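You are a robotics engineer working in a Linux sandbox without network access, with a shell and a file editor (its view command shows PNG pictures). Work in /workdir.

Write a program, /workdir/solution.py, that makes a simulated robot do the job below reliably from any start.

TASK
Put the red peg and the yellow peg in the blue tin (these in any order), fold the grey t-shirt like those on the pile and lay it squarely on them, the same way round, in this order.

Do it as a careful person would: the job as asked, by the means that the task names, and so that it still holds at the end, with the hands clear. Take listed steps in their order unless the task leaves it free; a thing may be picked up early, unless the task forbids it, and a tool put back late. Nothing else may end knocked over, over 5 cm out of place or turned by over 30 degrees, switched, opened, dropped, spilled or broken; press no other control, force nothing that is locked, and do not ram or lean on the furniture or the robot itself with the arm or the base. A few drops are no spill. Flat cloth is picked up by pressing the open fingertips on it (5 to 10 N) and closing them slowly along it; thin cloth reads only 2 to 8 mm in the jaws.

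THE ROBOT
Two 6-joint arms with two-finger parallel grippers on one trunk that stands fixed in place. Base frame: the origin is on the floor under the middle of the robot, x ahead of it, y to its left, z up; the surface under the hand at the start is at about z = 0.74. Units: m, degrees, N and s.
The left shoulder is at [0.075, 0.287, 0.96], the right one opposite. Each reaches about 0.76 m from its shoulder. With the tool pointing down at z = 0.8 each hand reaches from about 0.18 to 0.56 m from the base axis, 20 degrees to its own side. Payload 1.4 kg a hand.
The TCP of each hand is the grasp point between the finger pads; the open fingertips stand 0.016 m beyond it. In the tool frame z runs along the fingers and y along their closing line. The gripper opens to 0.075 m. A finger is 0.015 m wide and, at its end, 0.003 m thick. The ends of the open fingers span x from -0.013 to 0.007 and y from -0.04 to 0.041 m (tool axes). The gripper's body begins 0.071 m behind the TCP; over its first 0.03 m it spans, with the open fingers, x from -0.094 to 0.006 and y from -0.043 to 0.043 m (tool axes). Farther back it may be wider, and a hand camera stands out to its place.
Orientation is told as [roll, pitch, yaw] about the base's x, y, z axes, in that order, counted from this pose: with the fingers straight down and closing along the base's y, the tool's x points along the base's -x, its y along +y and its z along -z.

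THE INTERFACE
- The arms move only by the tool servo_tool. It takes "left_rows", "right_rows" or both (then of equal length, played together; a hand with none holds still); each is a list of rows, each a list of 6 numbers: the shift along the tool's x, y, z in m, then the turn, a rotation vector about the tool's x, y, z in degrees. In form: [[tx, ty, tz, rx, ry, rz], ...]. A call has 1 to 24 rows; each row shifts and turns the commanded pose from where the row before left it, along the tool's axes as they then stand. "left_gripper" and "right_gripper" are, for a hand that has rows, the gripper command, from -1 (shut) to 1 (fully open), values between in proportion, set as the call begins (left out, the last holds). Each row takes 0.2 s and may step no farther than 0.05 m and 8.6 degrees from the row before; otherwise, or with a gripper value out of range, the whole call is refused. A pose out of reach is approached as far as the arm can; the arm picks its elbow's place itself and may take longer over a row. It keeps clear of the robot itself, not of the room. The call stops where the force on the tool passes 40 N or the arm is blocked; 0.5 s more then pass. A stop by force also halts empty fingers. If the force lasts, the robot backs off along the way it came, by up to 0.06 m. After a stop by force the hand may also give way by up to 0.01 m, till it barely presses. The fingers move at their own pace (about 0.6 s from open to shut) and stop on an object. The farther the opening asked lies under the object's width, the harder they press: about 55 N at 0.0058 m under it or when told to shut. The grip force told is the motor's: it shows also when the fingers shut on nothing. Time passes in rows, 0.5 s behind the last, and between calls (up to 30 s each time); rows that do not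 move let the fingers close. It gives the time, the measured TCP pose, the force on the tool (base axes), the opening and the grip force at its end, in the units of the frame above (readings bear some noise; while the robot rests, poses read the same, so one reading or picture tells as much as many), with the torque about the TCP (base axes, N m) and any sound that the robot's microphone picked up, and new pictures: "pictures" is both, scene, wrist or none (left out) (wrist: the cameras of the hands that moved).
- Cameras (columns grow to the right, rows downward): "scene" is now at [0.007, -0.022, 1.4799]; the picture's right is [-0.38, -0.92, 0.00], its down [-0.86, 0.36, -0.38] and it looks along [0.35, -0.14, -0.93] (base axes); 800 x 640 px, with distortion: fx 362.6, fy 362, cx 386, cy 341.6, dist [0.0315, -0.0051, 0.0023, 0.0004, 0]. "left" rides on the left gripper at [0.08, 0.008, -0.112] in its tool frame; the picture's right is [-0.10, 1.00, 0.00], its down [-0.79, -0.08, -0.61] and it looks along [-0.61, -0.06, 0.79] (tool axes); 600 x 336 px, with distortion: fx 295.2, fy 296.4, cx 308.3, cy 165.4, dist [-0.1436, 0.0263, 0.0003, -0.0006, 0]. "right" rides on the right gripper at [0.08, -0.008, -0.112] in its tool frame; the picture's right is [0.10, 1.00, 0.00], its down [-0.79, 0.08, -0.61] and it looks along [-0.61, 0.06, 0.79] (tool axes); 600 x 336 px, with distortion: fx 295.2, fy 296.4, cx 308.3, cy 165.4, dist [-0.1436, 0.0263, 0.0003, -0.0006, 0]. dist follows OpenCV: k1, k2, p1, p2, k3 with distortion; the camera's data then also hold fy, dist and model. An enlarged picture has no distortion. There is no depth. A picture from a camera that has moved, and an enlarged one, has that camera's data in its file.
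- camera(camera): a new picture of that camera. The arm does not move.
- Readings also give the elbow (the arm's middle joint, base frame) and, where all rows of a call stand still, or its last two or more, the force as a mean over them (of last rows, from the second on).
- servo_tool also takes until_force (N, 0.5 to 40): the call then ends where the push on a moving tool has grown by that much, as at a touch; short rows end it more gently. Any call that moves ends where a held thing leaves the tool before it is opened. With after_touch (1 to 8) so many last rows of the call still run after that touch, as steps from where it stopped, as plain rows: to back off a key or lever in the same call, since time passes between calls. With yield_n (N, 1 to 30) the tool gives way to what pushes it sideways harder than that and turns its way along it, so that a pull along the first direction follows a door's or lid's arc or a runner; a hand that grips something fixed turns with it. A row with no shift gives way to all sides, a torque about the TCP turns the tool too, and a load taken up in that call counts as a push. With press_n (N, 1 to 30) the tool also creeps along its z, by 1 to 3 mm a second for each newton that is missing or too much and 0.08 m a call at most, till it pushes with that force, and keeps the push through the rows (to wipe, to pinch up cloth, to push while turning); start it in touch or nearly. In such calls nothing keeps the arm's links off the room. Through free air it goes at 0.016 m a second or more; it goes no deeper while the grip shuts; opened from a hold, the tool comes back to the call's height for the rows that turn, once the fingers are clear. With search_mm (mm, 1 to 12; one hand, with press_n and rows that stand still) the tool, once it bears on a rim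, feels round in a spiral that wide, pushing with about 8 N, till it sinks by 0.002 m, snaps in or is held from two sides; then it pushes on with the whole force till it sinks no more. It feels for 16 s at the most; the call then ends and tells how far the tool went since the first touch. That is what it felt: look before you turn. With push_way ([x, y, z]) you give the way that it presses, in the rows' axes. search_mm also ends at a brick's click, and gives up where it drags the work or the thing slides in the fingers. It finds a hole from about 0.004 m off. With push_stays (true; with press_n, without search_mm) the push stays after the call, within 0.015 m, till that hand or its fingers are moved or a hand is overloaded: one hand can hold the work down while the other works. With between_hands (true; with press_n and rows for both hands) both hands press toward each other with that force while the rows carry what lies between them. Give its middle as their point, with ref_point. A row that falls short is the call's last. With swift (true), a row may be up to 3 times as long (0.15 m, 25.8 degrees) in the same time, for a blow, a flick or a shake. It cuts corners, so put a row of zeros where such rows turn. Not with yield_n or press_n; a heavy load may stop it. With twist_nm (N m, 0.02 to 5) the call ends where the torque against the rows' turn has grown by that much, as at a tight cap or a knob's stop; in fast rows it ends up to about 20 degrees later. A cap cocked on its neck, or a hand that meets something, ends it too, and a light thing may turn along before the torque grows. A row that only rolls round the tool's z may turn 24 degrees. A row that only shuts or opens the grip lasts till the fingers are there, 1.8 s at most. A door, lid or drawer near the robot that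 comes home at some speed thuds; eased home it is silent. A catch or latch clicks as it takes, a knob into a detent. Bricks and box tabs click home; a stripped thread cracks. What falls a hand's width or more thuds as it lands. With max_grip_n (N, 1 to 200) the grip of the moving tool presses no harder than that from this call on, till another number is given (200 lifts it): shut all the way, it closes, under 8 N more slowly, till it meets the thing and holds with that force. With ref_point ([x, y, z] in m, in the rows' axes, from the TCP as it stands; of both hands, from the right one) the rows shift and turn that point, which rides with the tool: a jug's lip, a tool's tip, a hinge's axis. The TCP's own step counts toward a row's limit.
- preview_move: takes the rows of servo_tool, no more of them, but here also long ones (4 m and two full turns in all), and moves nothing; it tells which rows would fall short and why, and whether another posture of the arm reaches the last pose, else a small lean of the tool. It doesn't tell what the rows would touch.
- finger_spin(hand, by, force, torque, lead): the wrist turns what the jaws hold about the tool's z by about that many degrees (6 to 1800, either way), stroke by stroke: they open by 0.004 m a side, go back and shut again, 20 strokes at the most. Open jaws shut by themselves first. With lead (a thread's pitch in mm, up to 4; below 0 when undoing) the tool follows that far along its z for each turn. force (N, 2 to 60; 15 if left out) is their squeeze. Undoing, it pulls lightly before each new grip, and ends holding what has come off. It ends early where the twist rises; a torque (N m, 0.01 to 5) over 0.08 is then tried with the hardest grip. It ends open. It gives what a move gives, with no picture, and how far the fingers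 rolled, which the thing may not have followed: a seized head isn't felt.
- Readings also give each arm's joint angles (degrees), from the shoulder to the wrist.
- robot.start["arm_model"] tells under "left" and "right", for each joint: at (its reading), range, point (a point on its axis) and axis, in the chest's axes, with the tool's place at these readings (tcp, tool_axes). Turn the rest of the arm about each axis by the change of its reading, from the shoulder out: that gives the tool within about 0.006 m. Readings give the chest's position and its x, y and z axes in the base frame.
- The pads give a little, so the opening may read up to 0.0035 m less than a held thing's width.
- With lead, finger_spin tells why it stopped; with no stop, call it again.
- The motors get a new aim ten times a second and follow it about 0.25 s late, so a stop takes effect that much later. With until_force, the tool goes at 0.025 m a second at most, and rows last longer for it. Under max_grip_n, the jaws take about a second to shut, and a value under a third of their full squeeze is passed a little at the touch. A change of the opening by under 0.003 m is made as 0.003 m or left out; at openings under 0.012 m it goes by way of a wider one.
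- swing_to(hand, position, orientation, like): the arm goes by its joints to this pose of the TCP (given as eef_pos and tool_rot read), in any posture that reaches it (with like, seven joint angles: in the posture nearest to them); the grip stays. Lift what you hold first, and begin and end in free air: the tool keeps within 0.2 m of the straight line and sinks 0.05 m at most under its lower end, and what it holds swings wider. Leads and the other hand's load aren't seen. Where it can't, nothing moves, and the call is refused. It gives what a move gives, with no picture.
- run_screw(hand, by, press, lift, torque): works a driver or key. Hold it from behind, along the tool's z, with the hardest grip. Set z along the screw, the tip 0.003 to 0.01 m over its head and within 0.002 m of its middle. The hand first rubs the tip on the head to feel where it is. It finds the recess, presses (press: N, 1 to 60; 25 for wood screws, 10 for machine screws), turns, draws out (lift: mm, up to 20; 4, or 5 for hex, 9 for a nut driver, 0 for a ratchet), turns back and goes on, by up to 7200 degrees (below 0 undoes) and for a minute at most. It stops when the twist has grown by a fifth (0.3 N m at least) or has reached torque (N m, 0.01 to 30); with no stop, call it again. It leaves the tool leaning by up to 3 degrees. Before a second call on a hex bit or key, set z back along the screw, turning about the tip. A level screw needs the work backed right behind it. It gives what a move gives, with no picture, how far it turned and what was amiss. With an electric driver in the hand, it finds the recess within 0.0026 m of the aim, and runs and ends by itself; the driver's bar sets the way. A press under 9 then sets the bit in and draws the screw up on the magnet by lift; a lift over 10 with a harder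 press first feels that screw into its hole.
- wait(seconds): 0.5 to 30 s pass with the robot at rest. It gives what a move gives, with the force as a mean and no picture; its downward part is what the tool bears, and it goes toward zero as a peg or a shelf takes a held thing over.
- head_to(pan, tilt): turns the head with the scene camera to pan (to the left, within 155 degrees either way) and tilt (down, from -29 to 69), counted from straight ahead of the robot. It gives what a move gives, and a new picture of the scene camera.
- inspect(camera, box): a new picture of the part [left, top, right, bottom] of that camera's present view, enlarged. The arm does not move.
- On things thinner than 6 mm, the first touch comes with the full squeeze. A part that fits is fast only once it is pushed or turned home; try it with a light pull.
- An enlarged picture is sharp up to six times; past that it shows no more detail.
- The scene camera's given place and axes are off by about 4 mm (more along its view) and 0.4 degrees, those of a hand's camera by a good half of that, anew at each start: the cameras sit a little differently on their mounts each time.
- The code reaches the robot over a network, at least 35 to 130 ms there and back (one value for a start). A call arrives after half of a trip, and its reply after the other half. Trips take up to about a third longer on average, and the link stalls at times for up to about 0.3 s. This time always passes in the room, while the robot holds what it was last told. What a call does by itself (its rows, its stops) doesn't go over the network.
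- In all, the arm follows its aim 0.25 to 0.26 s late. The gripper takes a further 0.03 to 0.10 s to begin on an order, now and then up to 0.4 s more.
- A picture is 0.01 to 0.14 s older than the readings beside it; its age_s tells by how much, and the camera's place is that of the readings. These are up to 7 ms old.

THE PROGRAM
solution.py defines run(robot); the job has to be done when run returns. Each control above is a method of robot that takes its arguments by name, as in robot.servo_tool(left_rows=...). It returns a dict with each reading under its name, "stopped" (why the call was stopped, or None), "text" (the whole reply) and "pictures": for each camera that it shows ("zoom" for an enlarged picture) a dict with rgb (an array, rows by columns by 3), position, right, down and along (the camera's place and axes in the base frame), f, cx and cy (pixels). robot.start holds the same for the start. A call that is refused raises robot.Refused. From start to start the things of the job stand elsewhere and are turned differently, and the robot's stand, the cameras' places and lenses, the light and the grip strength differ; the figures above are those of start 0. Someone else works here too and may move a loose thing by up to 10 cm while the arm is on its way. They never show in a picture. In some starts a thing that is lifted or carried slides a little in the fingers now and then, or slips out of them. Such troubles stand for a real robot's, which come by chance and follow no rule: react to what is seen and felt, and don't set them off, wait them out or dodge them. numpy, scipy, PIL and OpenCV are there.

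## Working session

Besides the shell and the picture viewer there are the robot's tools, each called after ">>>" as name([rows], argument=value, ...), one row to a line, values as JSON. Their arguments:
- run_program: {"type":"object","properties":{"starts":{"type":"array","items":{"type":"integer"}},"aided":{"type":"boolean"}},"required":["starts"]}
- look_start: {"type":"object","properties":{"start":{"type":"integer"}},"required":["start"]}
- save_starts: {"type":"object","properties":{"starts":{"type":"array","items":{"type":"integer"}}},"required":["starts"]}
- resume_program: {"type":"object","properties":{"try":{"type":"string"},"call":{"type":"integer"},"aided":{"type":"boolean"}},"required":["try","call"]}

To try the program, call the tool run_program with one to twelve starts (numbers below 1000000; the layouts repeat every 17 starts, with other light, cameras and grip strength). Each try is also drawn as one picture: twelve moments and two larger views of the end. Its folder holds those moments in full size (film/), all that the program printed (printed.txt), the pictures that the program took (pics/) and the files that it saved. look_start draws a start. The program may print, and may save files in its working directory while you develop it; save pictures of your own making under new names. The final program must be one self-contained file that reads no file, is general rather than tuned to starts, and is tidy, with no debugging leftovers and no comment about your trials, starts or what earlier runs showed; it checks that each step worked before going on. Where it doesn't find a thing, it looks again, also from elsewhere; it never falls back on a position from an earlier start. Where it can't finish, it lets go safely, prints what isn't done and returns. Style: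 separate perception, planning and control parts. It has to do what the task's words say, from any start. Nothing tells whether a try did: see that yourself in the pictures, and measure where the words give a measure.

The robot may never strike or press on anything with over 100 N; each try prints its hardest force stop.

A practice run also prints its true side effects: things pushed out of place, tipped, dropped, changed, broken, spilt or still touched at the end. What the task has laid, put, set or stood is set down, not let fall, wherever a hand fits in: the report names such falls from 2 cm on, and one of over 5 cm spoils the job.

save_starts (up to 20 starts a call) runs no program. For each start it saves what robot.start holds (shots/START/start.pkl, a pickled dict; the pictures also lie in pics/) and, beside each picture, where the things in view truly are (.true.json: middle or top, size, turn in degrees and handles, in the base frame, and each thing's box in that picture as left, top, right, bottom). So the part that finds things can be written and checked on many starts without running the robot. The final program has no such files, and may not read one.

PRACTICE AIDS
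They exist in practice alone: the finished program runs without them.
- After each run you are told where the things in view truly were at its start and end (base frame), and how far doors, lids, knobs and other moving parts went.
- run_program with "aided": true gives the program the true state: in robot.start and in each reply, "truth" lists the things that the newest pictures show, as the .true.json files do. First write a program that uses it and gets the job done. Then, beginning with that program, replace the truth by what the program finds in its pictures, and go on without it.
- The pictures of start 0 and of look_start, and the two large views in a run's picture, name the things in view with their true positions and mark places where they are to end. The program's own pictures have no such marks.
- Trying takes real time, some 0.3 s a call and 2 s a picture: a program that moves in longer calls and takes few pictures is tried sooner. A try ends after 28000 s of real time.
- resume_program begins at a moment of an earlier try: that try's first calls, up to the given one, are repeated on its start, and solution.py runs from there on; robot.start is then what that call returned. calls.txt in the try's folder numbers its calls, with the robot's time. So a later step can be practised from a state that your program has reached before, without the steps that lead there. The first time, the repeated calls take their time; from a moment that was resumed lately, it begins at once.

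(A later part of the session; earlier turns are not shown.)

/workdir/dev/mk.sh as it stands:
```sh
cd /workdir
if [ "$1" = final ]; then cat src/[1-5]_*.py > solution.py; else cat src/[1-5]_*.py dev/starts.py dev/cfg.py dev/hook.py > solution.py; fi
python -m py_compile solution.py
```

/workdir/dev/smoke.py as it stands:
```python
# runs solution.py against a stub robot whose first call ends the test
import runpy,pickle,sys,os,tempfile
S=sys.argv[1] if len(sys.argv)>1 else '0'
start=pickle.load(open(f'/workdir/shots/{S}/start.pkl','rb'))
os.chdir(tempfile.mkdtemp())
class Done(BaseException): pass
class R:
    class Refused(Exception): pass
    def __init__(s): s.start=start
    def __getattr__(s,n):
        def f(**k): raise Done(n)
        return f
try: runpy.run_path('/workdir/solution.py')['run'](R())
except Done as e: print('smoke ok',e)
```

```bash
cd /workdir; cat src/5_job.py; cat dev/hook.py
```

```text
# ======================================================================================
# The job
# ======================================================================================

class Job:
    """The steps of the job. Each has a test, which looks, and an action, which is done till the test is met."""

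    PEG_HAND = "left"

    def __init__(self, robot):
        self.arms, self.eyes, self.refusal = Arms(robot), Eyes(robot), robot.Refused
        self.tin = None             # the inside of the tin
        self.shirt = None           # the frame at the shirt's hem, while its sides are folded
        self.folds = {}             # how wide each side that is folded in is, at hem and shoulder
        self.bundle = None          # the shirt's rectangle after that, with u towards the collar
        self.outline = None         # and its outline
        self.pile = None
        self.pile_outline = None

    def survey(self, name, finder, place=None, radius=0.35):
        self.arms.park()
        return self.eyes.find(name, finder, place, radius)

    # ------------------------------------------------------------------------ pegs

    def locate_tin(self):
        rough = self.tin or self.survey("blue tin", find_tin)
        self.tin = self.survey("blue tin", find_tin, rough.origin, 0.22)

    def peg_is_stowed(self, colour):
        self.locate_tin()
        return peg_is_in_tin(self.eyes.close_up(self.tin.origin, 0.15), colour, self.tin)

    def stow_peg(self, colour, lane):
        self.set_peg_down(colour, self.pick_peg(colour), lane)

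    def locate_peg(self, colour):
        """The peg and the height at which it lies: with an end on the tin's rim, or on the table."""
        ground = TIN_RIM - 0.012
        peg = self.eyes.glance(lambda picture: find_peg(picture, colour, ground), self.tin.origin, 0.15)
        if peg is not None and signed_distance(self.tin.polygon, peg.origin)[0] < 0.005:
            return peg, ground
        between = (self.tin.origin + [0.2, 0.1]) / 2
        return self.survey(colour + " peg", lambda picture: find_peg(picture, colour), between), TABLE

    def pick_peg(self, colour):
        hand, arms = self.PEG_HAND, self.arms
        peg, ground = self.locate_peg(colour)
        grasp = plan_peg_grasp(hand, peg, ground, self.tin)
        for _ in range(3):
            arms.travel({hand: grasp.raised(0.045)}, height=ground + 0.07, grips={hand: 0.04})
            peg = find_peg(arms.look(hand), colour, ground)
            if peg is None:
                raise Setback("it is not under the hand")
            aimed, grasp = grasp, plan_peg_grasp(hand, peg, ground, self.tin, grasp.angles[0])
            if distance(grasp.tip, aimed.tip) < 0.025 and np.linalg.norm(aimed.turn_to(grasp)) < 25:
                break
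        arms.go({hand: grasp.raised(0.02)}, rest=1)
        if ground == TABLE:
            arms.touch_down(hand, grasp, 3)
            if arms.pose(hand).tip[2] > TABLE + 0.02:
                raise Setback("a finger came down on something")
            arms.error[hand][2] += TABLE - arms.pose(hand).tip[2]
            grasp = arms.pose(hand).raised(0.004)
        arms.go({hand: grasp})
        arms.stay([hand], grips={hand: 0})
        if arms.opening(hand) < 0.005:
            raise Setback("the fingers missed it")
        return HeldPeg.taken(peg, ground, arms.pose(hand))

    def set_peg_down(self, colour, held, lane):
        hand, arms = self.PEG_HAND, self.arms
        tin = self.tin
        for _ in range(3):
            lookout = plan_tin_lookout(hand, tin, plan_peg_release(hand, tin, held, lane)[0])
            arms.travel({hand: lookout}, height=lookout.tip[2], step=0.03)
            picture, read = arms.look(hand), arms.reading(hand)
            if arms.opening(hand) < 0.005:
                raise Setback("it slipped out of the fingers")
            slid = peg_in_hand(picture, colour, read.tcp + read.axes @ held.middle, held.axes @ read.axes.T)
            PEGPEEK(self, 'taken', held, tin, lookout, False)
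            held = held.slid(slid)
            seen = tin_from_hand(picture, read.tip, tin)
            if seen is None:
                raise Setback("the tin is not ahead of the hand")
            tin, moved = seen, distance(seen.origin, tin.origin) > 0.035
            if not moved:
                break
        arms.error[hand][:2] = 0
        release, above = plan_peg_release(hand, tin, held, lane)
        arms.go({hand: above}, step=0.015)
        arms.settle({hand: above}, at_rest=True)
        PEGPEEK(self, 'above', held, tin, release)
        arms.go({hand: release}, step=0.012)
        arms.settle({hand: release}, at_rest=True)
        PEGPEEK(self, 'release', held, tin, release)
        arms.stay([hand], grips={hand: arms.opening(hand) + 0.012})
        arms.follow({hand: [above.shifted(-0.012 * above.axes[:, 2]), lookout.raised(0.04)]}, step=0.015)

    # ------------------------------------------------------------------------ folding

    def take_hold(self, pinches, opening, outline, radius, thickness=0.0014):
        """Pinch the cloth at these poses, after setting each hand right by what its camera shows."""
        arms = self.arms
        for hand, pose in pinches.items():
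            arms.travel({hand: plan_lookout(hand, pose)}, grips={hand: opening})
            error = hand_error(arms.look(hand), arms.reading(hand).tip, outline, radius)
            if error is None:
                raise Setback("the shirt is not where it was seen")
            arms.correct(hand, error)
            inward = at_height(direction(heading(outline.middle - pose.tip[:2])), 0)
            arms.pinch_edge(hand, pose, opening, inward, thickness)

    def carry_together(self, paths, outward, came_by=None, step=0.02, falls_over=False):
        """Carry cloth with both hands. If one loses it, the other lays it out flat again; but on the
        latter half of a way on which it falls over by itself, the other goes on alone."""
        arms = self.arms
        try:
            arms.carry(paths, step)
        except Slip:
            for hand in filter(arms.holds, SIDE):
                arms.let_go({OTHER[hand]: STRAIGHT_UP})
                reached = nearest_on(paths[hand], arms.pose(hand))
                if falls_over and reached >= len(paths[hand]) // 2:
                    return arms.carry({hand: paths[hand][reached:]}, step)
                way = came_by[hand] + paths[hand] if came_by else [arms.pose(hand)]
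                arms.carry({hand: plan_laying_back(hand, way, arms.pose(hand), outward)})
            raise

    def draw_in(self, hands, inward, excess_in, place, radius):
        """Draw a laid flap over till its fold is in line; excess_in tells from a picture how far it isn't."""
        for _ in range(2):
            excess = self.eyes.glance(excess_in, place, radius)
            if excess is None or max(excess) < 0.004 or not all(map(self.arms.holds, hands)):
                return
            with suppress(Slip):
                self.arms.carry(plan_drawing_in(self.arms.poses(), inward, dict(zip(hands, excess))))

    def has_sides_in(self, count):
        middle = self.shirt and self.shirt.to_base([SHIRT_LENGTH / 2, 0])
        self.outline = self.survey("shirt", find_shirt, middle, 0.42)
        return folds_made(self.outline) >= count

    def fold_side(self, side, outline, place, widths):
        """Drag the shirt to place by a side, and fold that in till it is that wide at hem and shoulder."""
        arms, outward = self.arms, SIDE[side] * place.axes[1]
        middle = place.to_base([SHIRT_LENGTH / 2, 0])
        pinches = plan_side_pinches(self.shirt, side)
        self.take_hold(pinches, SIDE_OPENING, outline, 0.4)
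        spots, drag = pinched_spots(self.shirt, side, pinches), plan_side_drag(self.shirt, place, side, pinches)
        self.shirt = place
        self.carry_together(drag, outward)
        seen = self.eyes.glance(lambda picture: find_lifted_shirt(picture, place, side, self.folds), middle, 0.38)
        if seen is not None:
            self.shirt, spots = seen, dragged_spots(seen, side, spots, arms.poses())
        over = plan_side_fold(self.shirt, side, spots, widths)
        self.carry_together(over, outward, {hand: path[-1:] for hand, path in drag.items()}, falls_over=True)

        def excess_in(picture):
            held = find_held_fold(picture, self.shirt, side, {**self.folds, side: widths})
            return None if held is None else held - widths

        self.draw_in(SIDE_HOLDS[side], -outward, excess_in, middle, 0.38)
        arms.let_go({side: at_height(-0.03 * outward, 0.003), OTHER[side]: at_height(-0.015 * outward, 0.006)})

    def fold_left_side(self):
        self.shirt, outline = self.survey("flat shirt", find_flat_shirt, self.outline.middle, 0.4)
        self.fold_side("left", outline, plan_work_place(self.shirt, self.tin), np.full(2, HALF_WIDTH))

    def fold_right_side(self):
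        self.shirt, outline, self.folds["left"] = self.survey(
            "half-folded shirt", lambda picture: find_half_folded_shirt(picture, self.shirt), self.outline.middle, 0.38)
        self.fold_side("right", outline, plan_straightening(self.shirt), plan_right_widths(self.folds["left"]))

    def locate_pile(self):
        def finder(picture):
            return find_pile(picture, self.outline.middle)

        rough = self.pile or self.survey("pile", finder)[0]
        self.pile, self.pile_outline = self.survey("pile", finder, rough.origin, 0.28)

    def locate_shirt(self, place, radius, z):
        self.outline = self.survey("shirt", lambda picture: find_shirt(picture, z, self.pile_outline), place, radius)

    def has_shoulders_over(self):
        if self.pile is None:
            self.locate_pile()
        self.locate_shirt(self.outline.middle, 0.36, TABLE + 2 * LAYER)
        done = folds_made(self.outline) == 3
        self.bundle = fit_box(self.outline, 180, FOLDED_SIZE) if done else fit_box(self.outline, 0, STRIP_SIZE)
        return done

    def fold_shoulders_over(self):
        """Fold the shoulders onto the hem; while they are out of reach, slide the strip nearer instead."""
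        stroke = plan_pull_nearer(self.bundle, self.outline)
        if stroke is not None:
            return self.arms.push_along(stroke, FULL_OPENING, force=6, step=0.009)
        fold = ShoulderFold(self.bundle, self.outline)
        self.take_hold(fold.pinches, SHOULDER_OPENING, self.outline, 0.25)
        lift, expected, away = fold.lift(), fold.hem_when_lifted(), fold.lane.axes[0]
        self.carry_together(lift, away, {hand: [pose] for hand, pose in fold.pinches.items()}, 0.025)
        hem = self.eyes.glance(lambda picture: find_hem(picture, expected), expected.to_base([0.05, 0]), 0.2) or expected
        NOTE("lifted", hem=hem, hands=self.arms.poses())
        self.carry_together(fold.over(hem), away, lift, 0.025, falls_over=True)

        def excess_in(picture):
            ends = find_far_fold(picture, hem)
            return None if ends is None else ends - fold.LENGTH

        self.draw_in(SIDE, -hem.axes[0], excess_in, hem.to_base([fold.LENGTH / 2, 0]), 0.25)
        self.arms.let_go({hand: at_height(-0.04 * hem.axes[0], 0.003) for hand in SIDE})

    # ------------------------------------------------------------------------ onto the pile

    def locate_bundle(self):
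        self.locate_shirt(self.bundle.origin, 0.28, TABLE + 3 * LAYER)
        self.bundle = fit_box(self.outline, self.bundle.yaw, FOLDED_SIZE)

    def lies_like_pile(self):
        self.locate_bundle()
        return abs(wrap(self.pile.yaw - self.bundle.yaw)) < 15

    def turn_round(self):
        """Turn the bundle on the table by up to a good quarter turn, with both hands pressed on it."""
        bundle = self.bundle
        turn = wrap(self.pile.yaw - bundle.yaw)
        goal = Box(np.array([0.43, -0.06]), bundle.yaw + turn / np.ceil(abs(turn) / 110), bundle.size)
        self.bundle = Box(goal.origin, (bundle.yaw + goal.yaw) / 2, bundle.size)    # should the stroke be cut short
        self.arms.push_along(plan_turning_stroke(bundle, goal), 0.04)
        self.bundle = goal

    def lies_beside_pile(self):
        self.locate_bundle()
        if distance(self.bundle.origin, self.pile.origin) > 0.4:
            self.locate_pile()
        return distance(self.bundle.origin, plan_place_beside(self.pile).origin) < 0.03

    def slide_beside_pile(self):
        bundle, self.bundle = self.bundle, plan_place_beside(self.pile)
        self.arms.push_along(plan_slide("right", bundle, self.bundle), 0.04, force=7, step=0.009)

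    def lies_on_pile(self):
        return self.survey("pile", lambda picture: find_overhang(picture, self.pile), self.pile.to_base([0.1, 0.1]), 0.42) < 0.025

    def draw_onto_pile(self):
        self.locate_bundle()
        if self.outline.area < 0.035:
            raise Setback("the shirt no longer lies beside the pile")
        drawing = DrawingOn(self.bundle, self.outline, self.pile)
        hand, arms = drawing.HAND, self.arms
        self.take_hold({hand: drawing.pinch}, CORNER_OPENING, self.outline, 0.2, thickness=0.003)
        arms.carry({hand: drawing.lift() + drawing.steer(*drawing.STATIONS[0])}, step=0.015)
        for station in drawing.STATIONS[1:]:
            expected = drawing.trailing_corner
            corner = self.eyes.glance(lambda picture: find_trailing_corner(picture, expected, drawing.pull), expected, 0.25)
            NOTE("trail", expected=expected, corner=corner, yaw=drawing.held.yaw - self.pile.yaw, held=drawing.held.origin, hand=arms.pose(hand).tip)
            if corner is not None:
                drawing.observe(corner)
            NOTE("seen", yaw=drawing.held.yaw - self.pile.yaw)
            arms.carry({hand: drawing.steer(*station)}, step=0.015)
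        arms.carry({hand: drawing.lay_down()}, step=0.015)
        NOTE("end", yaw=drawing.trailed([drawing.end]) - self.pile.yaw)
        arms.let_go({hand: at_height(0.017 * drawing.pull, 0.008)}, opening=0.028)

    # ------------------------------------------------------------------------ all of it

    def make_safe(self):
        """Set down what the hands hold, let go of it and park."""
        arms = self.arms
        for hand in SIDE:
            with suppress(Setback, self.refusal):
                pose = arms.pose(hand)
                if arms.holds(hand) and arms.opening(hand) < 0.024:
                    arms.go({hand: pose.raised(min(0, TABLE + 0.02 - pose.tip[2]))}, until_force=15)
            with suppress(Setback, self.refusal):
                if arms.opening(hand) < 0.03 or pose.tip[2] < TRAVEL_HEIGHT:
                    arms.let_go({hand: STRAIGHT_UP}, opening=0.04)
        with suppress(Setback, self.refusal):
            arms.park()

    def attempt(self, name, is_done, action):
        """Do a step till its test is met, beginning it afresh after a setback; tell whether it got done."""
        for tries_left in range(6, -1, -1):
            try:
                if is_done():
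                    return True
                if tries_left:
                    action()
            except (Setback, self.refusal) as setback:
                print(f"While trying to {name}: {setback}.")
                self.make_safe()
        return False

    def steps(self):
        return (("put the red peg in the tin", lambda: self.peg_is_stowed("red"), lambda: self.stow_peg("red", 1)),
                ("put the yellow peg in the tin", lambda: self.peg_is_stowed("yellow"), lambda: self.stow_peg("yellow", -1)),
                ("fold the shirt's left side in", lambda: self.has_sides_in(1), self.fold_left_side),
                ("fold its right side in", lambda: self.has_sides_in(2), self.fold_right_side),
                ("fold its shoulders over", self.has_shoulders_over, self.fold_shoulders_over),
                ("turn it round", self.lies_like_pile, self.turn_round),
                ("bring it beside the pile", self.lies_beside_pile, self.slide_beside_pile),
                ("lay it squarely on the pile", self.lies_on_pile, self.draw_onto_pile))


def run(robot):
    job = Job(robot)
    steps = job.steps()
    for index, step in enumerate(steps):
        if not job.attempt(*step):
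            print(f"Not done: {'; '.join(name for name, _, _ in steps[index:])}.")
            return


# ---------------------------------------------------------------- DEV HOOK
import pickle, traceback, time as _time
np.set_printoptions(precision=4, suppress=True, linewidth=220)
_LOG = open("log.txt", "w")
_print=print
def log(*a): _print(*a, file=_LOG, flush=True)
def short(v):
    if isinstance(v, Box): return f"Box({v.origin},{v.yaw:.1f},{v.size})"
    if isinstance(v, Frame): return f"Frame({v.origin},{v.yaw:.1f})"
    if isinstance(v, Outline): return f"Outline(area {v.area:.4f})"
    if isinstance(v, Pose): return f"Pose({v.tip},{np.round(v.angles)})"
    if isinstance(v, tuple): return "(" + ", ".join(map(short, v)) + ")"
    return str(v)
def traced(name):
    f = globals()[name]
    def g(*a, **k):
        r = f(*a, **k); log(f"   > {name}: {short(r)}"); return r
    globals()[name] = g
for _n in TRACE.split(): traced(_n)
def print(*a): _print(*a); log("PRINT",*a)
_follow=Arms.follow
def follow(self,paths,*a,**k):
    try: return _follow(self,paths,*a,**k)
    finally: log("      d",*[f"{h[0]}{np.round(1000*(self.pose(h).tip-p[-1].tip))}" for h,p in paths.items()])
Arms.follow=follow
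_rf=robust_fit
def robust_fit(m,g,sp,sc):
    r=_rf(m,g,sp,sc)
    if len(r)==6 and sc[0]==50: log("   > fit",np.round(r[:3]*1000),np.round(r[3:],1),len(m(r)),np.mean(np.abs(m(r))<4).round(2))
    return r
class Proxy:
    def __init__(s, r): s.r = r; s.start = r.start; s.Refused = r.Refused; s.n = 0; s.truth = None; s.pics = []
    def __getattr__(s, name):
        def call(**k):
            r = getattr(s.r, name)(**k); s.n += 1; s.last = r
            o = f"{s.n:3d} {r.get('clock', 0):6.1f} {name[:5]}"
            if name == "servo_tool":
                for h in SIDE:
                    if h + "_rows" in k:
                        a = tool_axes(r[h + "_tool_rot"][2], -r[h + "_tool_rot"][1], r[h + "_tool_rot"][0])
                        p = Pose(np.array(r[h + "_eef_pos"]) + tip_offset(a), a)
                        o += f" {h[0]}{len(k[h + '_rows'])} {np.round(p.tip, 3)} {np.round(p.angles)} F{np.round(r[h + '_ft_force'])} w{r[h + '_grip_width'] * 1000:.1f} g{r[h + '_grasp_force']:.0f}"
                if "press_n" in k: o += " P"
            for c in r.get("pictures", {}): o += " pic:" + c
            log(o, r.get("stopped") or "")
            for l in r["text"].split("\n"):
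                if l and not l.startswith(("left_", "right_", "clock", "chest", "head", "left joints", "right joints", "stops so", "stopped in")) and name == "servo_tool": log("      !", l[:250])
            if r.get("truth") and ("scene" in r["pictures"] or "zoom" in r["pictures"]):
                t = [(t["name"], t.get("own_corners"), t.get("neck"), t.get("top_z"), t.get("corners"), t.get("centre")) if t["name"] == "grey t-shirt" else (t["name"], t.get("centre", t.get("top")), t["yaw"], t.get("tilt")) for t in r["truth"] if t["name"] in WATCH]
                if t != s.truth and t: log("      T", *t)
                s.truth = t
            return r
        return call
def run(robot):
    robot = Proxy(robot); job = Job(robot)
    SETUP(job)
    for i, (name, *step) in enumerate(job.steps()):
        if i not in STEPS: continue
        log(f"== {i} {name}; after call {robot.n}; tin={short(job.tin)} shirt={short(job.shirt)} bundle={short(job.bundle)} pile={short(job.pile)}")
        try:
            if not job.attempt(name,*step): print("GAVE UP",name); break
        except Exception:
            log(traceback.format_exc()); print("CRASH", traceback.format_exc()[-600:]); break
    log(f"== end; after call {robot.n}; tin={short(job.tin)} shirt={short(job.shirt)} bundle={short(job.bundle)} pile={short(job.pile)}")
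    try: job.make_safe() if any(job.arms.opening(h)<0.02 for h in SIDE) else job.arms.park(); FINISH(job)
    except Exception as e: print('END',e)
```

```bash
cd /workdir; cat dev/cfg_peg.py; cp dev/cfg_peg.py dev/cfg.py; sh dev/mk.sh; python dev/smoke.py 7 2>&1 | tail -5; cat dev/pegs.py
```

```text
TRACE="tin_from_hand peg_in_hand"
WATCH=("red peg","yellow peg","peg tin")
STEPS=range(2)
V={}
def SETUP(job): pass
def FINISH(job): job.eyes.close_up(job.tin.origin,0.12)
def plain(v):
    if isinstance(v,dict): return {k:plain(x) for k,x in v.items()}
    if isinstance(v,Frame): return (*np.round(v.origin,4).tolist(),round(float(v.yaw),2))
    if isinstance(v,Pose): return (*np.round(v.tip,4).tolist(),*np.round(v.angles,1).tolist())
    if isinstance(v,np.ndarray): return np.round(v,4).tolist()
    if isinstance(v,(tuple,list)): return [plain(x) for x in v]
    if isinstance(v,(np.floating,float)): return round(float(v),4)
    return v
def NOTE(name,**info): log("NOTE",repr(dict(name=name,**plain(info))))
def PEGPEEK(job,name,held,tin,goal,shoot=True):
    r=job.arms.robot
    if shoot: job.arms.look("left")
    read=job.arms.reading("left")
    log("PEG",repr(dict(name=name,**plain(dict(read=read,goal=goal,tin=tin,mid=read.tcp+read.axes@held.middle,along=read.axes@held.axes[0],gmid=goal.tcp+goal.axes@held.middle,held=held.middle,haxes=held.axes)),truth=[t for t in r.last.get("truth",[]) if t["name"] in WATCH])))
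smoke ok servo_tool
exec(open('/workdir/dev/lib.py').read())
for r in runs(sys.argv[1]):
    col='red peg'
    for l in open(r+'/log.txt'):
        if l.startswith('== 1'): col='yellow peg'
        if 'peg_in_hand' in l: slid=l.split(':')[1].strip()[:7]
        if not l.startswith('PEG'): continue
        d=eval(l[4:]); T={t['name']:t for t in d['truth']}
        if 'peg tin' in T: tin=T['peg tin']
        if col not in T: print(name(r),col[0],d['name'],'no truth'); continue
        p=np.array(T[col]['centre']); tt=np.array(tin.get('top') or tin['centre'])
        F=Frame(np.zeros(2),d['read'][3])
        bel=F.to_own(np.array(d['mid'][:2])-d['tin'][:2]); tru=F.to_own(p[:2]-tt[:2]); goal=F.to_own(np.array(d['gmid'][:2])-d['tin'][:2])
        print(f"{name(r):>3} {col[0]} {d['name']:8s} far {distance(tt,SHOULDER['left']):.2f} goal {np.round(goal*1000)} read {np.round(bel*1000)} true {np.round(tru*1000)} err {np.round((tru-bel)*1000)} z {d['gmid'][2]:.3f} {d['mid'][2]:.3f} {p[2]:.3f} tilt {d['read'][4]:.0f} pegpitch {np.degrees(np.arcsin(d['along'][2])):.0f} T {T[col].get('tilt')} yawerr {wrap(T[col]['yaw']-heading(d['along']),180):.0f} vs tin {wrap(T[col]['yaw']-tin['yaw']-90,90):.0f}",'slid '+slid if d['name']=='taken' else '')
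```

>>> run_program(starts=[16,8,11,5,22,39,3,25,42,28,10,14], aided=true)

```text
start 16: the program ran to its end; ended at 73 s after 61 calls; force stops 0; side effects: none; picture: runs/054_start16/film.png
truly, at the start (base frame, m): red peg middle [0.305, 0.068, 0.748], turned -100.0 degrees; peg tin top [0.618, 0.17, 0.744], turned -74.0 degrees; yellow peg middle [0.429, 0.077, 0.748], turned -94.0 degrees; grey t-shirt middle [0.444, -0.18, 0.742], its own corners (two of the hem, then the upper outer ends) [[0.184, -0.362, 0.742], [0.184, 0.002, 0.743], [0.571, 0.095, 0.743], [0.571, -0.455, 0.743]], the middle of its top edge [0.668, -0.18, 0.742], 100% lying open; hessian middle [0.332, 0.334, 0.759], its own corners [[0.314, 0.443, 0.743], [0.346, 0.346, 0.743], [0.417, 0.236, 0.743], [0.229, 0.319, 0.743]], 35% lying open; blue tin middle [0.618, 0.17, 0.757], turned -74.0 degrees
truly, at the end (base frame, m): red peg middle [0.608, 0.187, 0.752], turned 16.0 degrees; peg tin top [0.618, 0.17, 0.744], turned -74.0 degrees; yellow peg middle [0.617, 0.157, 0.752], turned 5.0 degrees; grey t-shirt middle [0.444, -0.18, 0.742], its own corners (two of the hem, then the upper outer ends) [[0.184, -0.362, 0.742], [0.184, 0.002, 0.743], [0.571, 0.095, 0.743], [0.571, -0.455, 0.743]], the middle of its top edge [0.668, -0.18, 0.742], 100% lying open; hessian middle [0.332, 0.334, 0.759], its own corners [[0.314, 0.443, 0.743], [0.346, 0.346, 0.743], [0.417, 0.236, 0.743], [0.229, 0.319, 0.743]], 35% lying open; short fence middle [0.53, 0.37, 0.758], turned -90.0 degrees; folded grey t-shirt middle [0.383, -0.576, 0.771], turned -83.0 degrees; folded grey t-shirt middle [0.397, -0.578, 0.75], turned -86.0 degrees; long fence middle [0.495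, 0.635, 0.759], turned -90.0 degrees; short fence middle [0.58, 0.37, 0.758], turned -90.0 degrees; long fence middle [0.545, 0.635, 0.758], turned -90.0 degrees

start 8: the program ran to its end; ended at 83 s after 69 calls; force stops 0; side effects: red peg was let fall 3 cm into its place; picture: runs/054_start8/film.png
truly, at the start (base frame, m): red peg middle [0.429, 0.123, 0.748], turned -99.0 degrees; peg tin top [0.797, 0.155, 0.744], turned -57.0 degrees; yellow peg middle [0.501, 0.135, 0.748], turned -89.0 degrees; grey t-shirt middle [0.544, -0.13, 0.742], its own corners (two of the hem, then the upper outer ends) [[0.284, -0.312, 0.742], [0.284, 0.052, 0.743], [0.671, 0.145, 0.743], [0.671, -0.405, 0.743]], the middle of its top edge [0.768, -0.13, 0.742], 100% lying open; hessian middle [0.432, 0.384, 0.759], its own corners [[0.414, 0.493, 0.743], [0.446, 0.396, 0.743], [0.517, 0.286, 0.743], [0.329, 0.369, 0.743]], 35% lying open
truly, at the end (base frame, m): red peg middle [0.796, 0.15, 0.752], turned -28.0 degrees; peg tin top [0.797, 0.155, 0.744], turned -57.0 degrees; yellow peg middle [0.777, 0.136, 0.752], turned -28.0 degrees; grey t-shirt middle [0.544, -0.13, 0.742], its own corners (two of the hem, then the upper outer ends) [[0.284, -0.312, 0.742], [0.284, 0.052, 0.743], [0.671, 0.145, 0.743], [0.671, -0.405, 0.743]], the middle of its top edge [0.768, -0.13, 0.742], 100% lying open; hessian middle [0.432, 0.384, 0.759], its own corners [[0.414, 0.493, 0.743], [0.446, 0.396, 0.743], [0.517, 0.286, 0.743], [0.329, 0.369, 0.743]], 35% lying open; folded grey t-shirt middle [0.411, -0.484, 0.771], turned -96.0 degrees; folded grey t-shirt middle [0.419, -0.498, 0.75], turned -98.0 degrees

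start 11: the program ran to its end; ended at 77 s after 63 calls; force stops 0; side effects: red peg was let fall 3 cm into its place; picture: runs/054_start11/film.png
truly, at the start (base frame, m): red peg middle [0.355, 0.135, 0.748], turned -117.0 degrees; peg tin top [0.729, 0.19, 0.744], turned -74.0 degrees; yellow peg middle [0.467, 0.122, 0.748], turned -110.0 degrees; grey t-shirt middle [0.494, -0.13, 0.742], its own corners (two of the hem, then the upper outer ends) [[0.234, -0.312, 0.742], [0.234, 0.052, 0.743], [0.621, 0.145, 0.743], [0.621, -0.405, 0.743]], the middle of its top edge [0.718, -0.13, 0.742], 100% lying open; hessian middle [0.382, 0.384, 0.759], its own corners [[0.364, 0.493, 0.743], [0.396, 0.396, 0.743], [0.467, 0.286, 0.743], [0.279, 0.369, 0.743]], 35% lying open; short fence middle [0.58, 0.42, 0.758], turned -90.0 degrees; blue tin middle [0.729, 0.19, 0.757], turned -74.0 degrees; short fence middle [0.63, 0.42, 0.758], turned -90.0 degrees
truly, at the end (base frame, m): red peg middle [0.736, 0.214, 0.752], turned -140.0 degrees; peg tin top [0.729, 0.19, 0.744], turned -74.0 degrees; yellow peg middle [0.741, 0.177, 0.752], turned -163.0 degrees; grey t-shirt middle [0.494, -0.13, 0.742], its own corners (two of the hem, then the upper outer ends) [[0.234, -0.312, 0.742], [0.234, 0.052, 0.743], [0.621, 0.145, 0.743], [0.621, -0.405, 0.743]], the middle of its top edge [0.718, -0.13, 0.742], 100% lying open; hessian middle [0.382, 0.384, 0.759], its own corners [[0.364, 0.493, 0.743], [0.396, 0.396, 0.743], [0.467, 0.286, 0.743], [0.279, 0.369, 0.743]], 35% lying open; folded grey t-shirt middle [0.38, -0.502, 0.771], turned -96.0 degrees; folded grey t-shirt middle [0.389, -0.516, 0.75], turned -99.0 degrees; short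 fence middle [0.58, 0.42, 0.758], turned -90.0 degrees

start 5: the program ran to its end; ended at 71 s after 61 calls; force stops 0; side effects: none; picture: runs/054_start5/film.png
truly, at the start (base frame, m): red peg middle [0.237, 0.036, 0.748], turned -25.0 degrees; peg tin top [0.586, 0.18, 0.744], turned -97.0 degrees; yellow peg middle [0.376, 0.063, 0.748], turned -90.0 degrees; grey t-shirt middle [0.444, -0.18, 0.742], its own corners (two of the hem, then the upper outer ends) [[0.184, -0.362, 0.742], [0.184, 0.002, 0.743], [0.571, 0.095, 0.743], [0.571, -0.455, 0.743]], the middle of its top edge [0.668, -0.18, 0.742], 100% lying open; hessian middle [0.332, 0.334, 0.759], its own corners [[0.314, 0.443, 0.743], [0.346, 0.346, 0.743], [0.417, 0.236, 0.743], [0.229, 0.319, 0.743]], 35% lying open; blue tin middle [0.586, 0.18, 0.757], turned -97.0 degrees; short fence middle [0.53, 0.37, 0.758], turned -90.0 degrees; short fence middle [0.58, 0.37, 0.758], turned -90.0 degrees; folded grey t-shirt middle [0.39, -0.578, 0.771], turned -89.0 degrees
truly, at the end (base frame, m): red peg middle [0.581, 0.198, 0.752], turned -5.0 degrees; peg tin top [0.586, 0.18, 0.744], turned -97.0 degrees; yellow peg middle [0.582, 0.172, 0.752], turned 0.0 degrees; grey t-shirt middle [0.444, -0.18, 0.742], its own corners (two of the hem, then the upper outer ends) [[0.184, -0.362, 0.742], [0.184, 0.002, 0.743], [0.571, 0.095, 0.743], [0.571, -0.455, 0.743]], the middle of its top edge [0.668, -0.18, 0.742], 100% lying open; hessian middle [0.332, 0.334, 0.759], its own corners [[0.314, 0.443, 0.743], [0.346, 0.346, 0.743], [0.417, 0.236, 0.743], [0.229, 0.319, 0.743]], 35% lying open; short fence middle [0.53, 0.37, 0.758], turned -90.0 degrees; folded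 grey t-shirt middle [0.39, -0.578, 0.771], turned -89.0 degrees; folded grey t-shirt middle [0.4, -0.586, 0.75], turned -92.0 degrees; long fence middle [0.495, 0.635, 0.759], turned -90.0 degrees; short fence middle [0.58, 0.37, 0.758], turned -90.0 degrees; long fence middle [0.545, 0.635, 0.758], turned -90.0 degrees

start 22: the program ran to its end; ended at 74 s after 62 calls; force stops 0; side effects: none; picture: runs/054_start22/film.png
truly, at the start (base frame, m): red peg middle [0.237, 0.036, 0.748], turned -25.0 degrees; peg tin top [0.586, 0.18, 0.744], turned -97.0 degrees; yellow peg middle [0.376, 0.063, 0.748], turned -90.0 degrees; grey t-shirt middle [0.444, -0.18, 0.742], its own corners (two of the hem, then the upper outer ends) [[0.184, -0.362, 0.742], [0.184, 0.002, 0.743], [0.571, 0.095, 0.743], [0.571, -0.455, 0.743]], the middle of its top edge [0.668, -0.18, 0.742], 100% lying open; hessian middle [0.332, 0.334, 0.759], its own corners [[0.314, 0.443, 0.743], [0.346, 0.346, 0.743], [0.417, 0.236, 0.743], [0.229, 0.319, 0.743]], 35% lying open; blue tin middle [0.586, 0.18, 0.757], turned -97.0 degrees; short fence middle [0.53, 0.37, 0.758], turned -90.0 degrees; short fence middle [0.58, 0.37, 0.758], turned -90.0 degrees; folded grey t-shirt middle [0.39, -0.578, 0.771], turned -89.0 degrees; folded grey t-shirt middle [0.4, -0.586, 0.75], turned -92.0 degrees
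truly, at the end (base frame, m): red peg middle [0.592, 0.194, 0.752], turned -17.0 degrees; peg tin top [0.586, 0.18, 0.744], turned -97.0 degrees; yellow peg middle [0.585, 0.161, 0.752], turned -7.0 degrees; grey t-shirt middle [0.444, -0.18, 0.742], its own corners (two of the hem, then the upper outer ends) [[0.184, -0.362, 0.742], [0.184, 0.002, 0.743], [0.571, 0.095, 0.743], [0.571, -0.455, 0.743]], the middle of its top edge [0.668, -0.18, 0.742], 100% lying open; hessian middle [0.332, 0.334, 0.759], its own corners [[0.314, 0.443, 0.743], [0.346, 0.346, 0.743], [0.417, 0.236, 0.743], [0.229, 0.319, 0.743]], 35% lying open; short fence middle [0.53, 0.37, 0.758], turned -90.0 degrees; folded grey t-shirt middle [0.39, -0.578, 0.771], turned -89.0 degrees; folded grey t-shirt middle [0.4, -0.586, 0.75], turned -92.0 degrees; long fence middle [0.495, 0.635, 0.759], turned -90.0 degrees; short fence middle [0.58, 0.37, 0.758], turned -90.0 degrees; long fence middle [0.545, 0.635, 0.758], turned -90.0 degrees

start 39: the program ran to its end; ended at 80 s after 64 calls; force stops 0; side effects: none; picture: runs/054_start39/film.png
truly, at the start (base frame, m): red peg middle [0.237, 0.036, 0.748], turned -25.0 degrees; peg tin top [0.586, 0.18, 0.744], turned -97.0 degrees; yellow peg middle [0.376, 0.063, 0.748], turned -90.0 degrees; grey t-shirt middle [0.444, -0.18, 0.742], its own corners (two of the hem, then the upper outer ends) [[0.184, -0.362, 0.742], [0.184, 0.002, 0.743], [0.571, 0.095, 0.743], [0.571, -0.455, 0.743]], the middle of its top edge [0.668, -0.18, 0.742], 100% lying open; hessian middle [0.332, 0.334, 0.759], its own corners [[0.314, 0.443, 0.743], [0.346, 0.346, 0.743], [0.417, 0.236, 0.743], [0.229, 0.319, 0.743]],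 35% lying open; blue tin middle [0.586, 0.18, 0.757], turned -97.0 degrees; short fence middle [0.53, 0.37, 0.758], turned -90.0 degrees; short fence middle [0.58, 0.37, 0.758], turned -90.0 degrees
truly, at the end (base frame, m): red peg middle [0.6, 0.196, 0.752], turned -25.0 degrees; peg tin top [0.585, 0.18, 0.744], turned -98.0 degrees; yellow peg middle [0.582, 0.165, 0.752], turned -9.0 degrees; grey t-shirt middle [0.444, -0.18, 0.742], its own corners (two of the hem, then the upper outer ends) [[0.184, -0.362, 0.742], [0.184, 0.002, 0.743], [0.571, 0.095, 0.743], [0.571, -0.455, 0.743]], the middle of its top edge [0.668, -0.18, 0.742], 100% lying open; hessian middle [0.332, 0.334, 0.759], its own corners [[0.314, 0.443, 0.743], [0.346, 0.346, 0.743], [0.417, 0.236, 0.743], [0.229, 0.319, 0.743]], 35% lying open; folded grey t-shirt middle [0.39, -0.578, 0.771], turned -89.0 degrees; short fence middle [0.53, 0.37, 0.758], turned -90.0 degrees; folded grey t-shirt middle [0.4, -0.586, 0.75], turned -92.0 degrees; long fence middle [0.495, 0.635, 0.759], turned -90.0 degrees; short fence middle [0.58, 0.37, 0.758], turned -90.0 degrees; long fence middle [0.545, 0.635, 0.758], turned -90.0 degrees

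start 3: the program ran to its end; ended at 77 s after 62 calls; force stops 0; side effects: none; picture: runs/054_start3/film.png
truly, at the start (base frame, m): red peg middle [0.313, 0.151, 0.748], turned -85.0 degrees; peg tin top [0.655, 0.287, 0.744], turned -95.0 degrees; yellow peg middle [0.406, 0.149, 0.748], turned -92.0 degrees; grey t-shirt middle [0.444, -0.08, 0.742], its own corners (two of the hem, then the upper outer ends) [[0.184, -0.262, 0.742], [0.184, 0.102, 0.743], [0.571, 0.195, 0.743], [0.571, -0.355, 0.743]], the middle of its top edge [0.668, -0.08, 0.742], 100% lying open; hessian middle [0.332, 0.434, 0.759], its own corners [[0.314, 0.543, 0.743], [0.346, 0.446, 0.743], [0.417, 0.336, 0.743], [0.229, 0.419, 0.743]], 35% lying open; short fence middle [0.53, 0.47, 0.758], turned -90.0 degrees; blue tin middle [0.655, 0.287, 0.757], turned -95.0 degrees; short fence middle [0.58, 0.47, 0.758], turned -90.0 degrees
truly, at the end (base frame, m): red peg middle [0.664, 0.303, 0.752], turned 12.0 degrees; peg tin top [0.655, 0.287, 0.744], turned -95.0 degrees; yellow peg middle [0.659, 0.279, 0.752], turned -4.0 degrees; grey t-shirt middle [0.444, -0.08, 0.742], its own corners (two of the hem, then the upper outer ends) [[0.184, -0.262, 0.742], [0.184, 0.102, 0.743], [0.571, 0.195, 0.743], [0.571, -0.355, 0.743]], the middle of its top edge [0.668, -0.08, 0.742], 100% lying open; hessian middle [0.332, 0.434, 0.759], its own corners [[0.314, 0.543, 0.743], [0.346, 0.446, 0.743], [0.417, 0.336, 0.743], [0.229, 0.419, 0.743]], 35% lying open; folded grey t-shirt middle [0.34, -0.455, 0.771], turned -88.0 degrees; folded grey t-shirt middle [0.349, -0.461, 0.75], turned -91.0 degrees; short fence middle [0.53, 0.47, 0.758], turned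 -90.0 degrees; short fence middle [0.58, 0.47, 0.758], turned -90.0 degrees

start 25: the program ran to its end; ended at 77 s after 64 calls; force stops 0; side effects: none; picture: runs/054_start25/film.png
truly, at the start (base frame, m): red peg middle [0.429, 0.123, 0.748], turned -99.0 degrees; peg tin top [0.797, 0.155, 0.744], turned -57.0 degrees; yellow peg middle [0.501, 0.135, 0.748], turned -89.0 degrees; grey t-shirt middle [0.544, -0.13, 0.742], its own corners (two of the hem, then the upper outer ends) [[0.284, -0.312, 0.742], [0.284, 0.052, 0.743], [0.671, 0.145, 0.743], [0.671, -0.405, 0.743]], the middle of its top edge [0.768, -0.13, 0.742], 100% lying open; hessian middle [0.432, 0.384, 0.759], its own corners [[0.414, 0.493, 0.743], [0.446, 0.396, 0.743], [0.517, 0.286, 0.743], [0.329, 0.369, 0.743]], 35% lying open; short fence middle [0.63, 0.42, 0.758], turned -90.0 degrees; short fence middle [0.68, 0.42, 0.758], turned -90.0 degrees
truly, at the end (base frame, m): red peg middle [0.789, 0.158, 0.752], turned -12.0 degrees; peg tin top [0.797, 0.155, 0.744], turned -57.0 degrees; yellow peg middle [0.785, 0.14, 0.752], turned -21.0 degrees; grey t-shirt middle [0.544, -0.13, 0.742], its own corners (two of the hem, then the upper outer ends) [[0.284, -0.312, 0.742], [0.284, 0.052, 0.743], [0.671, 0.145, 0.743], [0.671, -0.405, 0.743]], the middle of its top edge [0.768, -0.13, 0.742], 100% lying open; hessian middle [0.432, 0.384, 0.759], its own corners [[0.414, 0.493, 0.743], [0.446, 0.396, 0.743], [0.517, 0.286, 0.743], [0.329, 0.369, 0.743]], 35% lying open; folded grey t-shirt middle [0.411, -0.484, 0.771], turned -96.0 degrees; folded grey t-shirt middle [0.419, -0.498, 0.75], turned -98.0 degrees

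start 42: the program ran to its end; ended at 82 s after 63 calls; force stops 0; side effects: none; picture: runs/054_start42/film.png
truly, at the start (base frame, m): red peg middle [0.429, 0.123, 0.748], turned -99.0 degrees; peg tin top [0.797, 0.155, 0.744], turned -57.0 degrees; yellow peg middle [0.501, 0.135, 0.748], turned -89.0 degrees; grey t-shirt middle [0.544, -0.13, 0.742], its own corners (two of the hem, then the upper outer ends) [[0.284, -0.312, 0.742], [0.284, 0.052, 0.743], [0.671, 0.145, 0.743], [0.671, -0.405, 0.743]], the middle of its top edge [0.768, -0.13, 0.742], 100% lying open; hessian middle [0.432, 0.384, 0.759], its own corners [[0.414, 0.493, 0.743], [0.446, 0.396, 0.743], [0.517, 0.286, 0.743], [0.329, 0.369, 0.743]], 35% lying open; short fence middle [0.63, 0.42, 0.758], turned -90.0 degrees; short fence middle [0.68, 0.42, 0.758], turned -90.0 degrees
truly, at the end (base frame, m): red peg middle [0.784, 0.155, 0.752], turned -6.0 degrees; peg tin top [0.796, 0.154, 0.744], turned -57.0 degrees; yellow peg middle [0.778, 0.132, 0.761], turned -25.0 degrees; grey t-shirt middle [0.544, -0.13, 0.742], its own corners (two of the hem, then the upper outer ends) [[0.284, -0.312, 0.742], [0.284, 0.052, 0.743], [0.671, 0.145, 0.743], [0.671, -0.405, 0.743]], the middle of its top edge [0.768, -0.13, 0.742], 100% lying open; hessian middle [0.432, 0.384, 0.759], its own corners [[0.414, 0.493, 0.743], [0.446, 0.396, 0.743], [0.517, 0.286, 0.743], [0.329, 0.369, 0.743]], 35% lying open; folded grey t-shirt middle [0.411, -0.484, 0.771], turned -96.0 degrees; folded grey t-shirt middle [0.419, -0.498, 0.75], turned -98.0 degrees

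start 28: the program ran to its end; ended at 81 s after 64 calls; force stops 0; side effects: red peg was let fall 3 cm into its place; picture: runs/054_start28/film.png
truly, at the start (base frame, m): red peg middle [0.355, 0.135, 0.748], turned -117.0 degrees; peg tin top [0.729, 0.19, 0.744], turned -74.0 degrees; yellow peg middle [0.467, 0.122, 0.748], turned -110.0 degrees; grey t-shirt middle [0.494, -0.13, 0.742], its own corners (two of the hem, then the upper outer ends) [[0.234, -0.312, 0.742], [0.234, 0.052, 0.743], [0.621, 0.145, 0.743], [0.621, -0.405, 0.743]], the middle of its top edge [0.718, -0.13, 0.742], 100% lying open; hessian middle [0.382, 0.384, 0.759], its own corners [[0.364, 0.493, 0.743], [0.396, 0.396, 0.743], [0.467, 0.286, 0.743], [0.279, 0.369, 0.743]], 35% lying open; short fence middle [0.58, 0.42, 0.758], turned -90.0 degrees; short fence middle [0.63, 0.42, 0.758], turned -90.0 degrees; blue tin middle [0.729, 0.19, 0.757], turned -74.0 degrees
truly, at the end (base frame, m): red peg middle [0.712, 0.215, 0.752], turned -157.0 degrees; peg tin top [0.729, 0.19, 0.744], turned -74.0 degrees; yellow peg middle [0.728, 0.183, 0.752], turned 16.0 degrees; grey t-shirt middle [0.494, -0.13, 0.742], its own corners (two of the hem, then the upper outer ends) [[0.234, -0.312, 0.742], [0.234, 0.052, 0.743], [0.621, 0.145, 0.743], [0.621, -0.405, 0.743]], the middle of its top edge [0.718, -0.13, 0.742], 100% lying open; hessian middle [0.382, 0.384, 0.759], its own corners [[0.364, 0.493, 0.743], [0.396, 0.396, 0.743], [0.467, 0.286, 0.743], [0.279, 0.369, 0.743]], 35% lying open; folded grey t-shirt middle [0.38, -0.502, 0.771], turned -96.0 degrees; folded grey t-shirt middle [0.389, -0.516, 0.75], turned -99.0 degrees; short fence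 middle [0.58, 0.42, 0.758], turned -90.0 degrees

start 10: the program ran to its end; ended at 76 s after 63 calls; force stops 0; side effects: red peg was let fall 3 cm into its place; picture: runs/054_start10/film.png
truly, at the start (base frame, m): red peg middle [0.286, 0.092, 0.748], turned 147.0 degrees; peg tin top [0.635, 0.219, 0.744], turned -109.0 degrees; yellow peg middle [0.377, 0.097, 0.748], turned -95.0 degrees; grey t-shirt middle [0.444, -0.13, 0.742], its own corners (two of the hem, then the upper outer ends) [[0.184, -0.312, 0.742], [0.184, 0.052, 0.743], [0.571, 0.145, 0.743], [0.571, -0.405, 0.743]], the middle of its top edge [0.668, -0.13, 0.742], 100% lying open; hessian middle [0.332, 0.384, 0.759], its own corners [[0.314, 0.493, 0.743], [0.346, 0.396, 0.743], [0.417, 0.286, 0.743], [0.229, 0.369, 0.743]], 35% lying open; blue tin middle [0.635, 0.219, 0.757], turned -109.0 degrees; folded grey t-shirt middle [0.322, -0.505, 0.771], turned -80.0 degrees; short fence middle [0.53, 0.42, 0.758], turned -90.0 degrees
truly, at the end (base frame, m): red peg middle [0.648, 0.232, 0.752], turned 162.0 degrees; peg tin top [0.635, 0.219, 0.744], turned -109.0 degrees; yellow peg middle [0.627, 0.21, 0.752], turned -18.0 degrees; grey t-shirt middle [0.444, -0.13, 0.742], its own corners (two of the hem, then the upper outer ends) [[0.184, -0.312, 0.742], [0.184, 0.052, 0.743], [0.571, 0.145, 0.743], [0.571, -0.405, 0.743]], the middle of its top edge [0.668, -0.13, 0.742], 100% lying open; hessian middle [0.332, 0.384, 0.759], its own corners [[0.314, 0.493, 0.743], [0.346, 0.396, 0.743], [0.417, 0.286, 0.743], [0.229, 0.369, 0.743]], 35% lying open; folded grey t-shirt middle [0.322, -0.505, 0.771], turned -80.0 degrees; folded grey t-shirt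 middle [0.336, -0.504, 0.75], turned -83.0 degrees; short fence middle [0.53, 0.42, 0.758], turned -90.0 degrees; short fence middle [0.58, 0.42, 0.758], turned -90.0 degrees; long fence middle [0.495, 0.685, 0.759], turned -90.0 degrees

start 14: the program ran to its end; ended at 77 s after 61 calls; force stops 0; side effects: none; picture: runs/054_start14/film.png
truly, at the start (base frame, m): red peg middle [0.333, 0.051, 0.748], turned -91.0 degrees; peg tin top [0.627, 0.185, 0.744], turned -80.0 degrees; yellow peg middle [0.411, 0.062, 0.748], turned -59.0 degrees; grey t-shirt middle [0.444, -0.18, 0.742], its own corners (two of the hem, then the upper outer ends) [[0.184, -0.362, 0.742], [0.184, 0.002, 0.743], [0.571, 0.095, 0.743], [0.571, -0.455, 0.743]], the middle of its top edge [0.668, -0.18, 0.742], 100% lying open; hessian middle [0.332, 0.334, 0.759], its own corners [[0.314, 0.443, 0.743], [0.346, 0.346, 0.743], [0.417, 0.236, 0.743], [0.229, 0.319, 0.743]], 35% lying open; blue tin middle [0.627, 0.185, 0.757], turned -80.0 degrees; folded grey t-shirt middle [0.33, -0.564, 0.771], turned -76.0 degrees; short fence middle [0.53, 0.37, 0.758], turned -90.0 degrees; folded grey t-shirt middle [0.344, -0.562, 0.75], turned -78.0 degrees; short fence middle [0.58, 0.37, 0.758], turned -90.0 degrees
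truly, at the end (base frame, m): red peg middle [0.618, 0.204, 0.752], turned 10.0 degrees; peg tin top [0.627, 0.185, 0.744], turned -80.0 degrees; yellow peg middle [0.632, 0.175, 0.752], turned 14.0 degrees; grey t-shirt middle [0.444, -0.18, 0.742], its own corners (two of the hem, then the upper outer ends) [[0.184, -0.362, 0.742], [0.184, 0.002, 0.743], [0.571, 0.095, 0.743], [0.571, -0.455, 0.743]], the middle of its top edge [0.668, -0.18, 0.742], 100% lying open; hessian middle [0.332, 0.334, 0.759], its own corners [[0.314, 0.443, 0.743], [0.346, 0.346, 0.743], [0.417, 0.236, 0.743], [0.229, 0.319, 0.743]], 35% lying open; folded grey t-shirt middle [0.33, -0.564, 0.771], turned -76.0 degrees; folded grey t-shirt middle [0.344, -0.562, 0.75], turned -78.0 degrees; short fence middle [0.53, 0.37, 0.758], turned -90.0 degrees; long fence middle [0.495, 0.635, 0.759], turned -90.0 degrees; short fence middle [0.58, 0.37, 0.758], turned -90.0 degrees; long fence middle [0.545, 0.635, 0.758], turned -90.0 degrees
```

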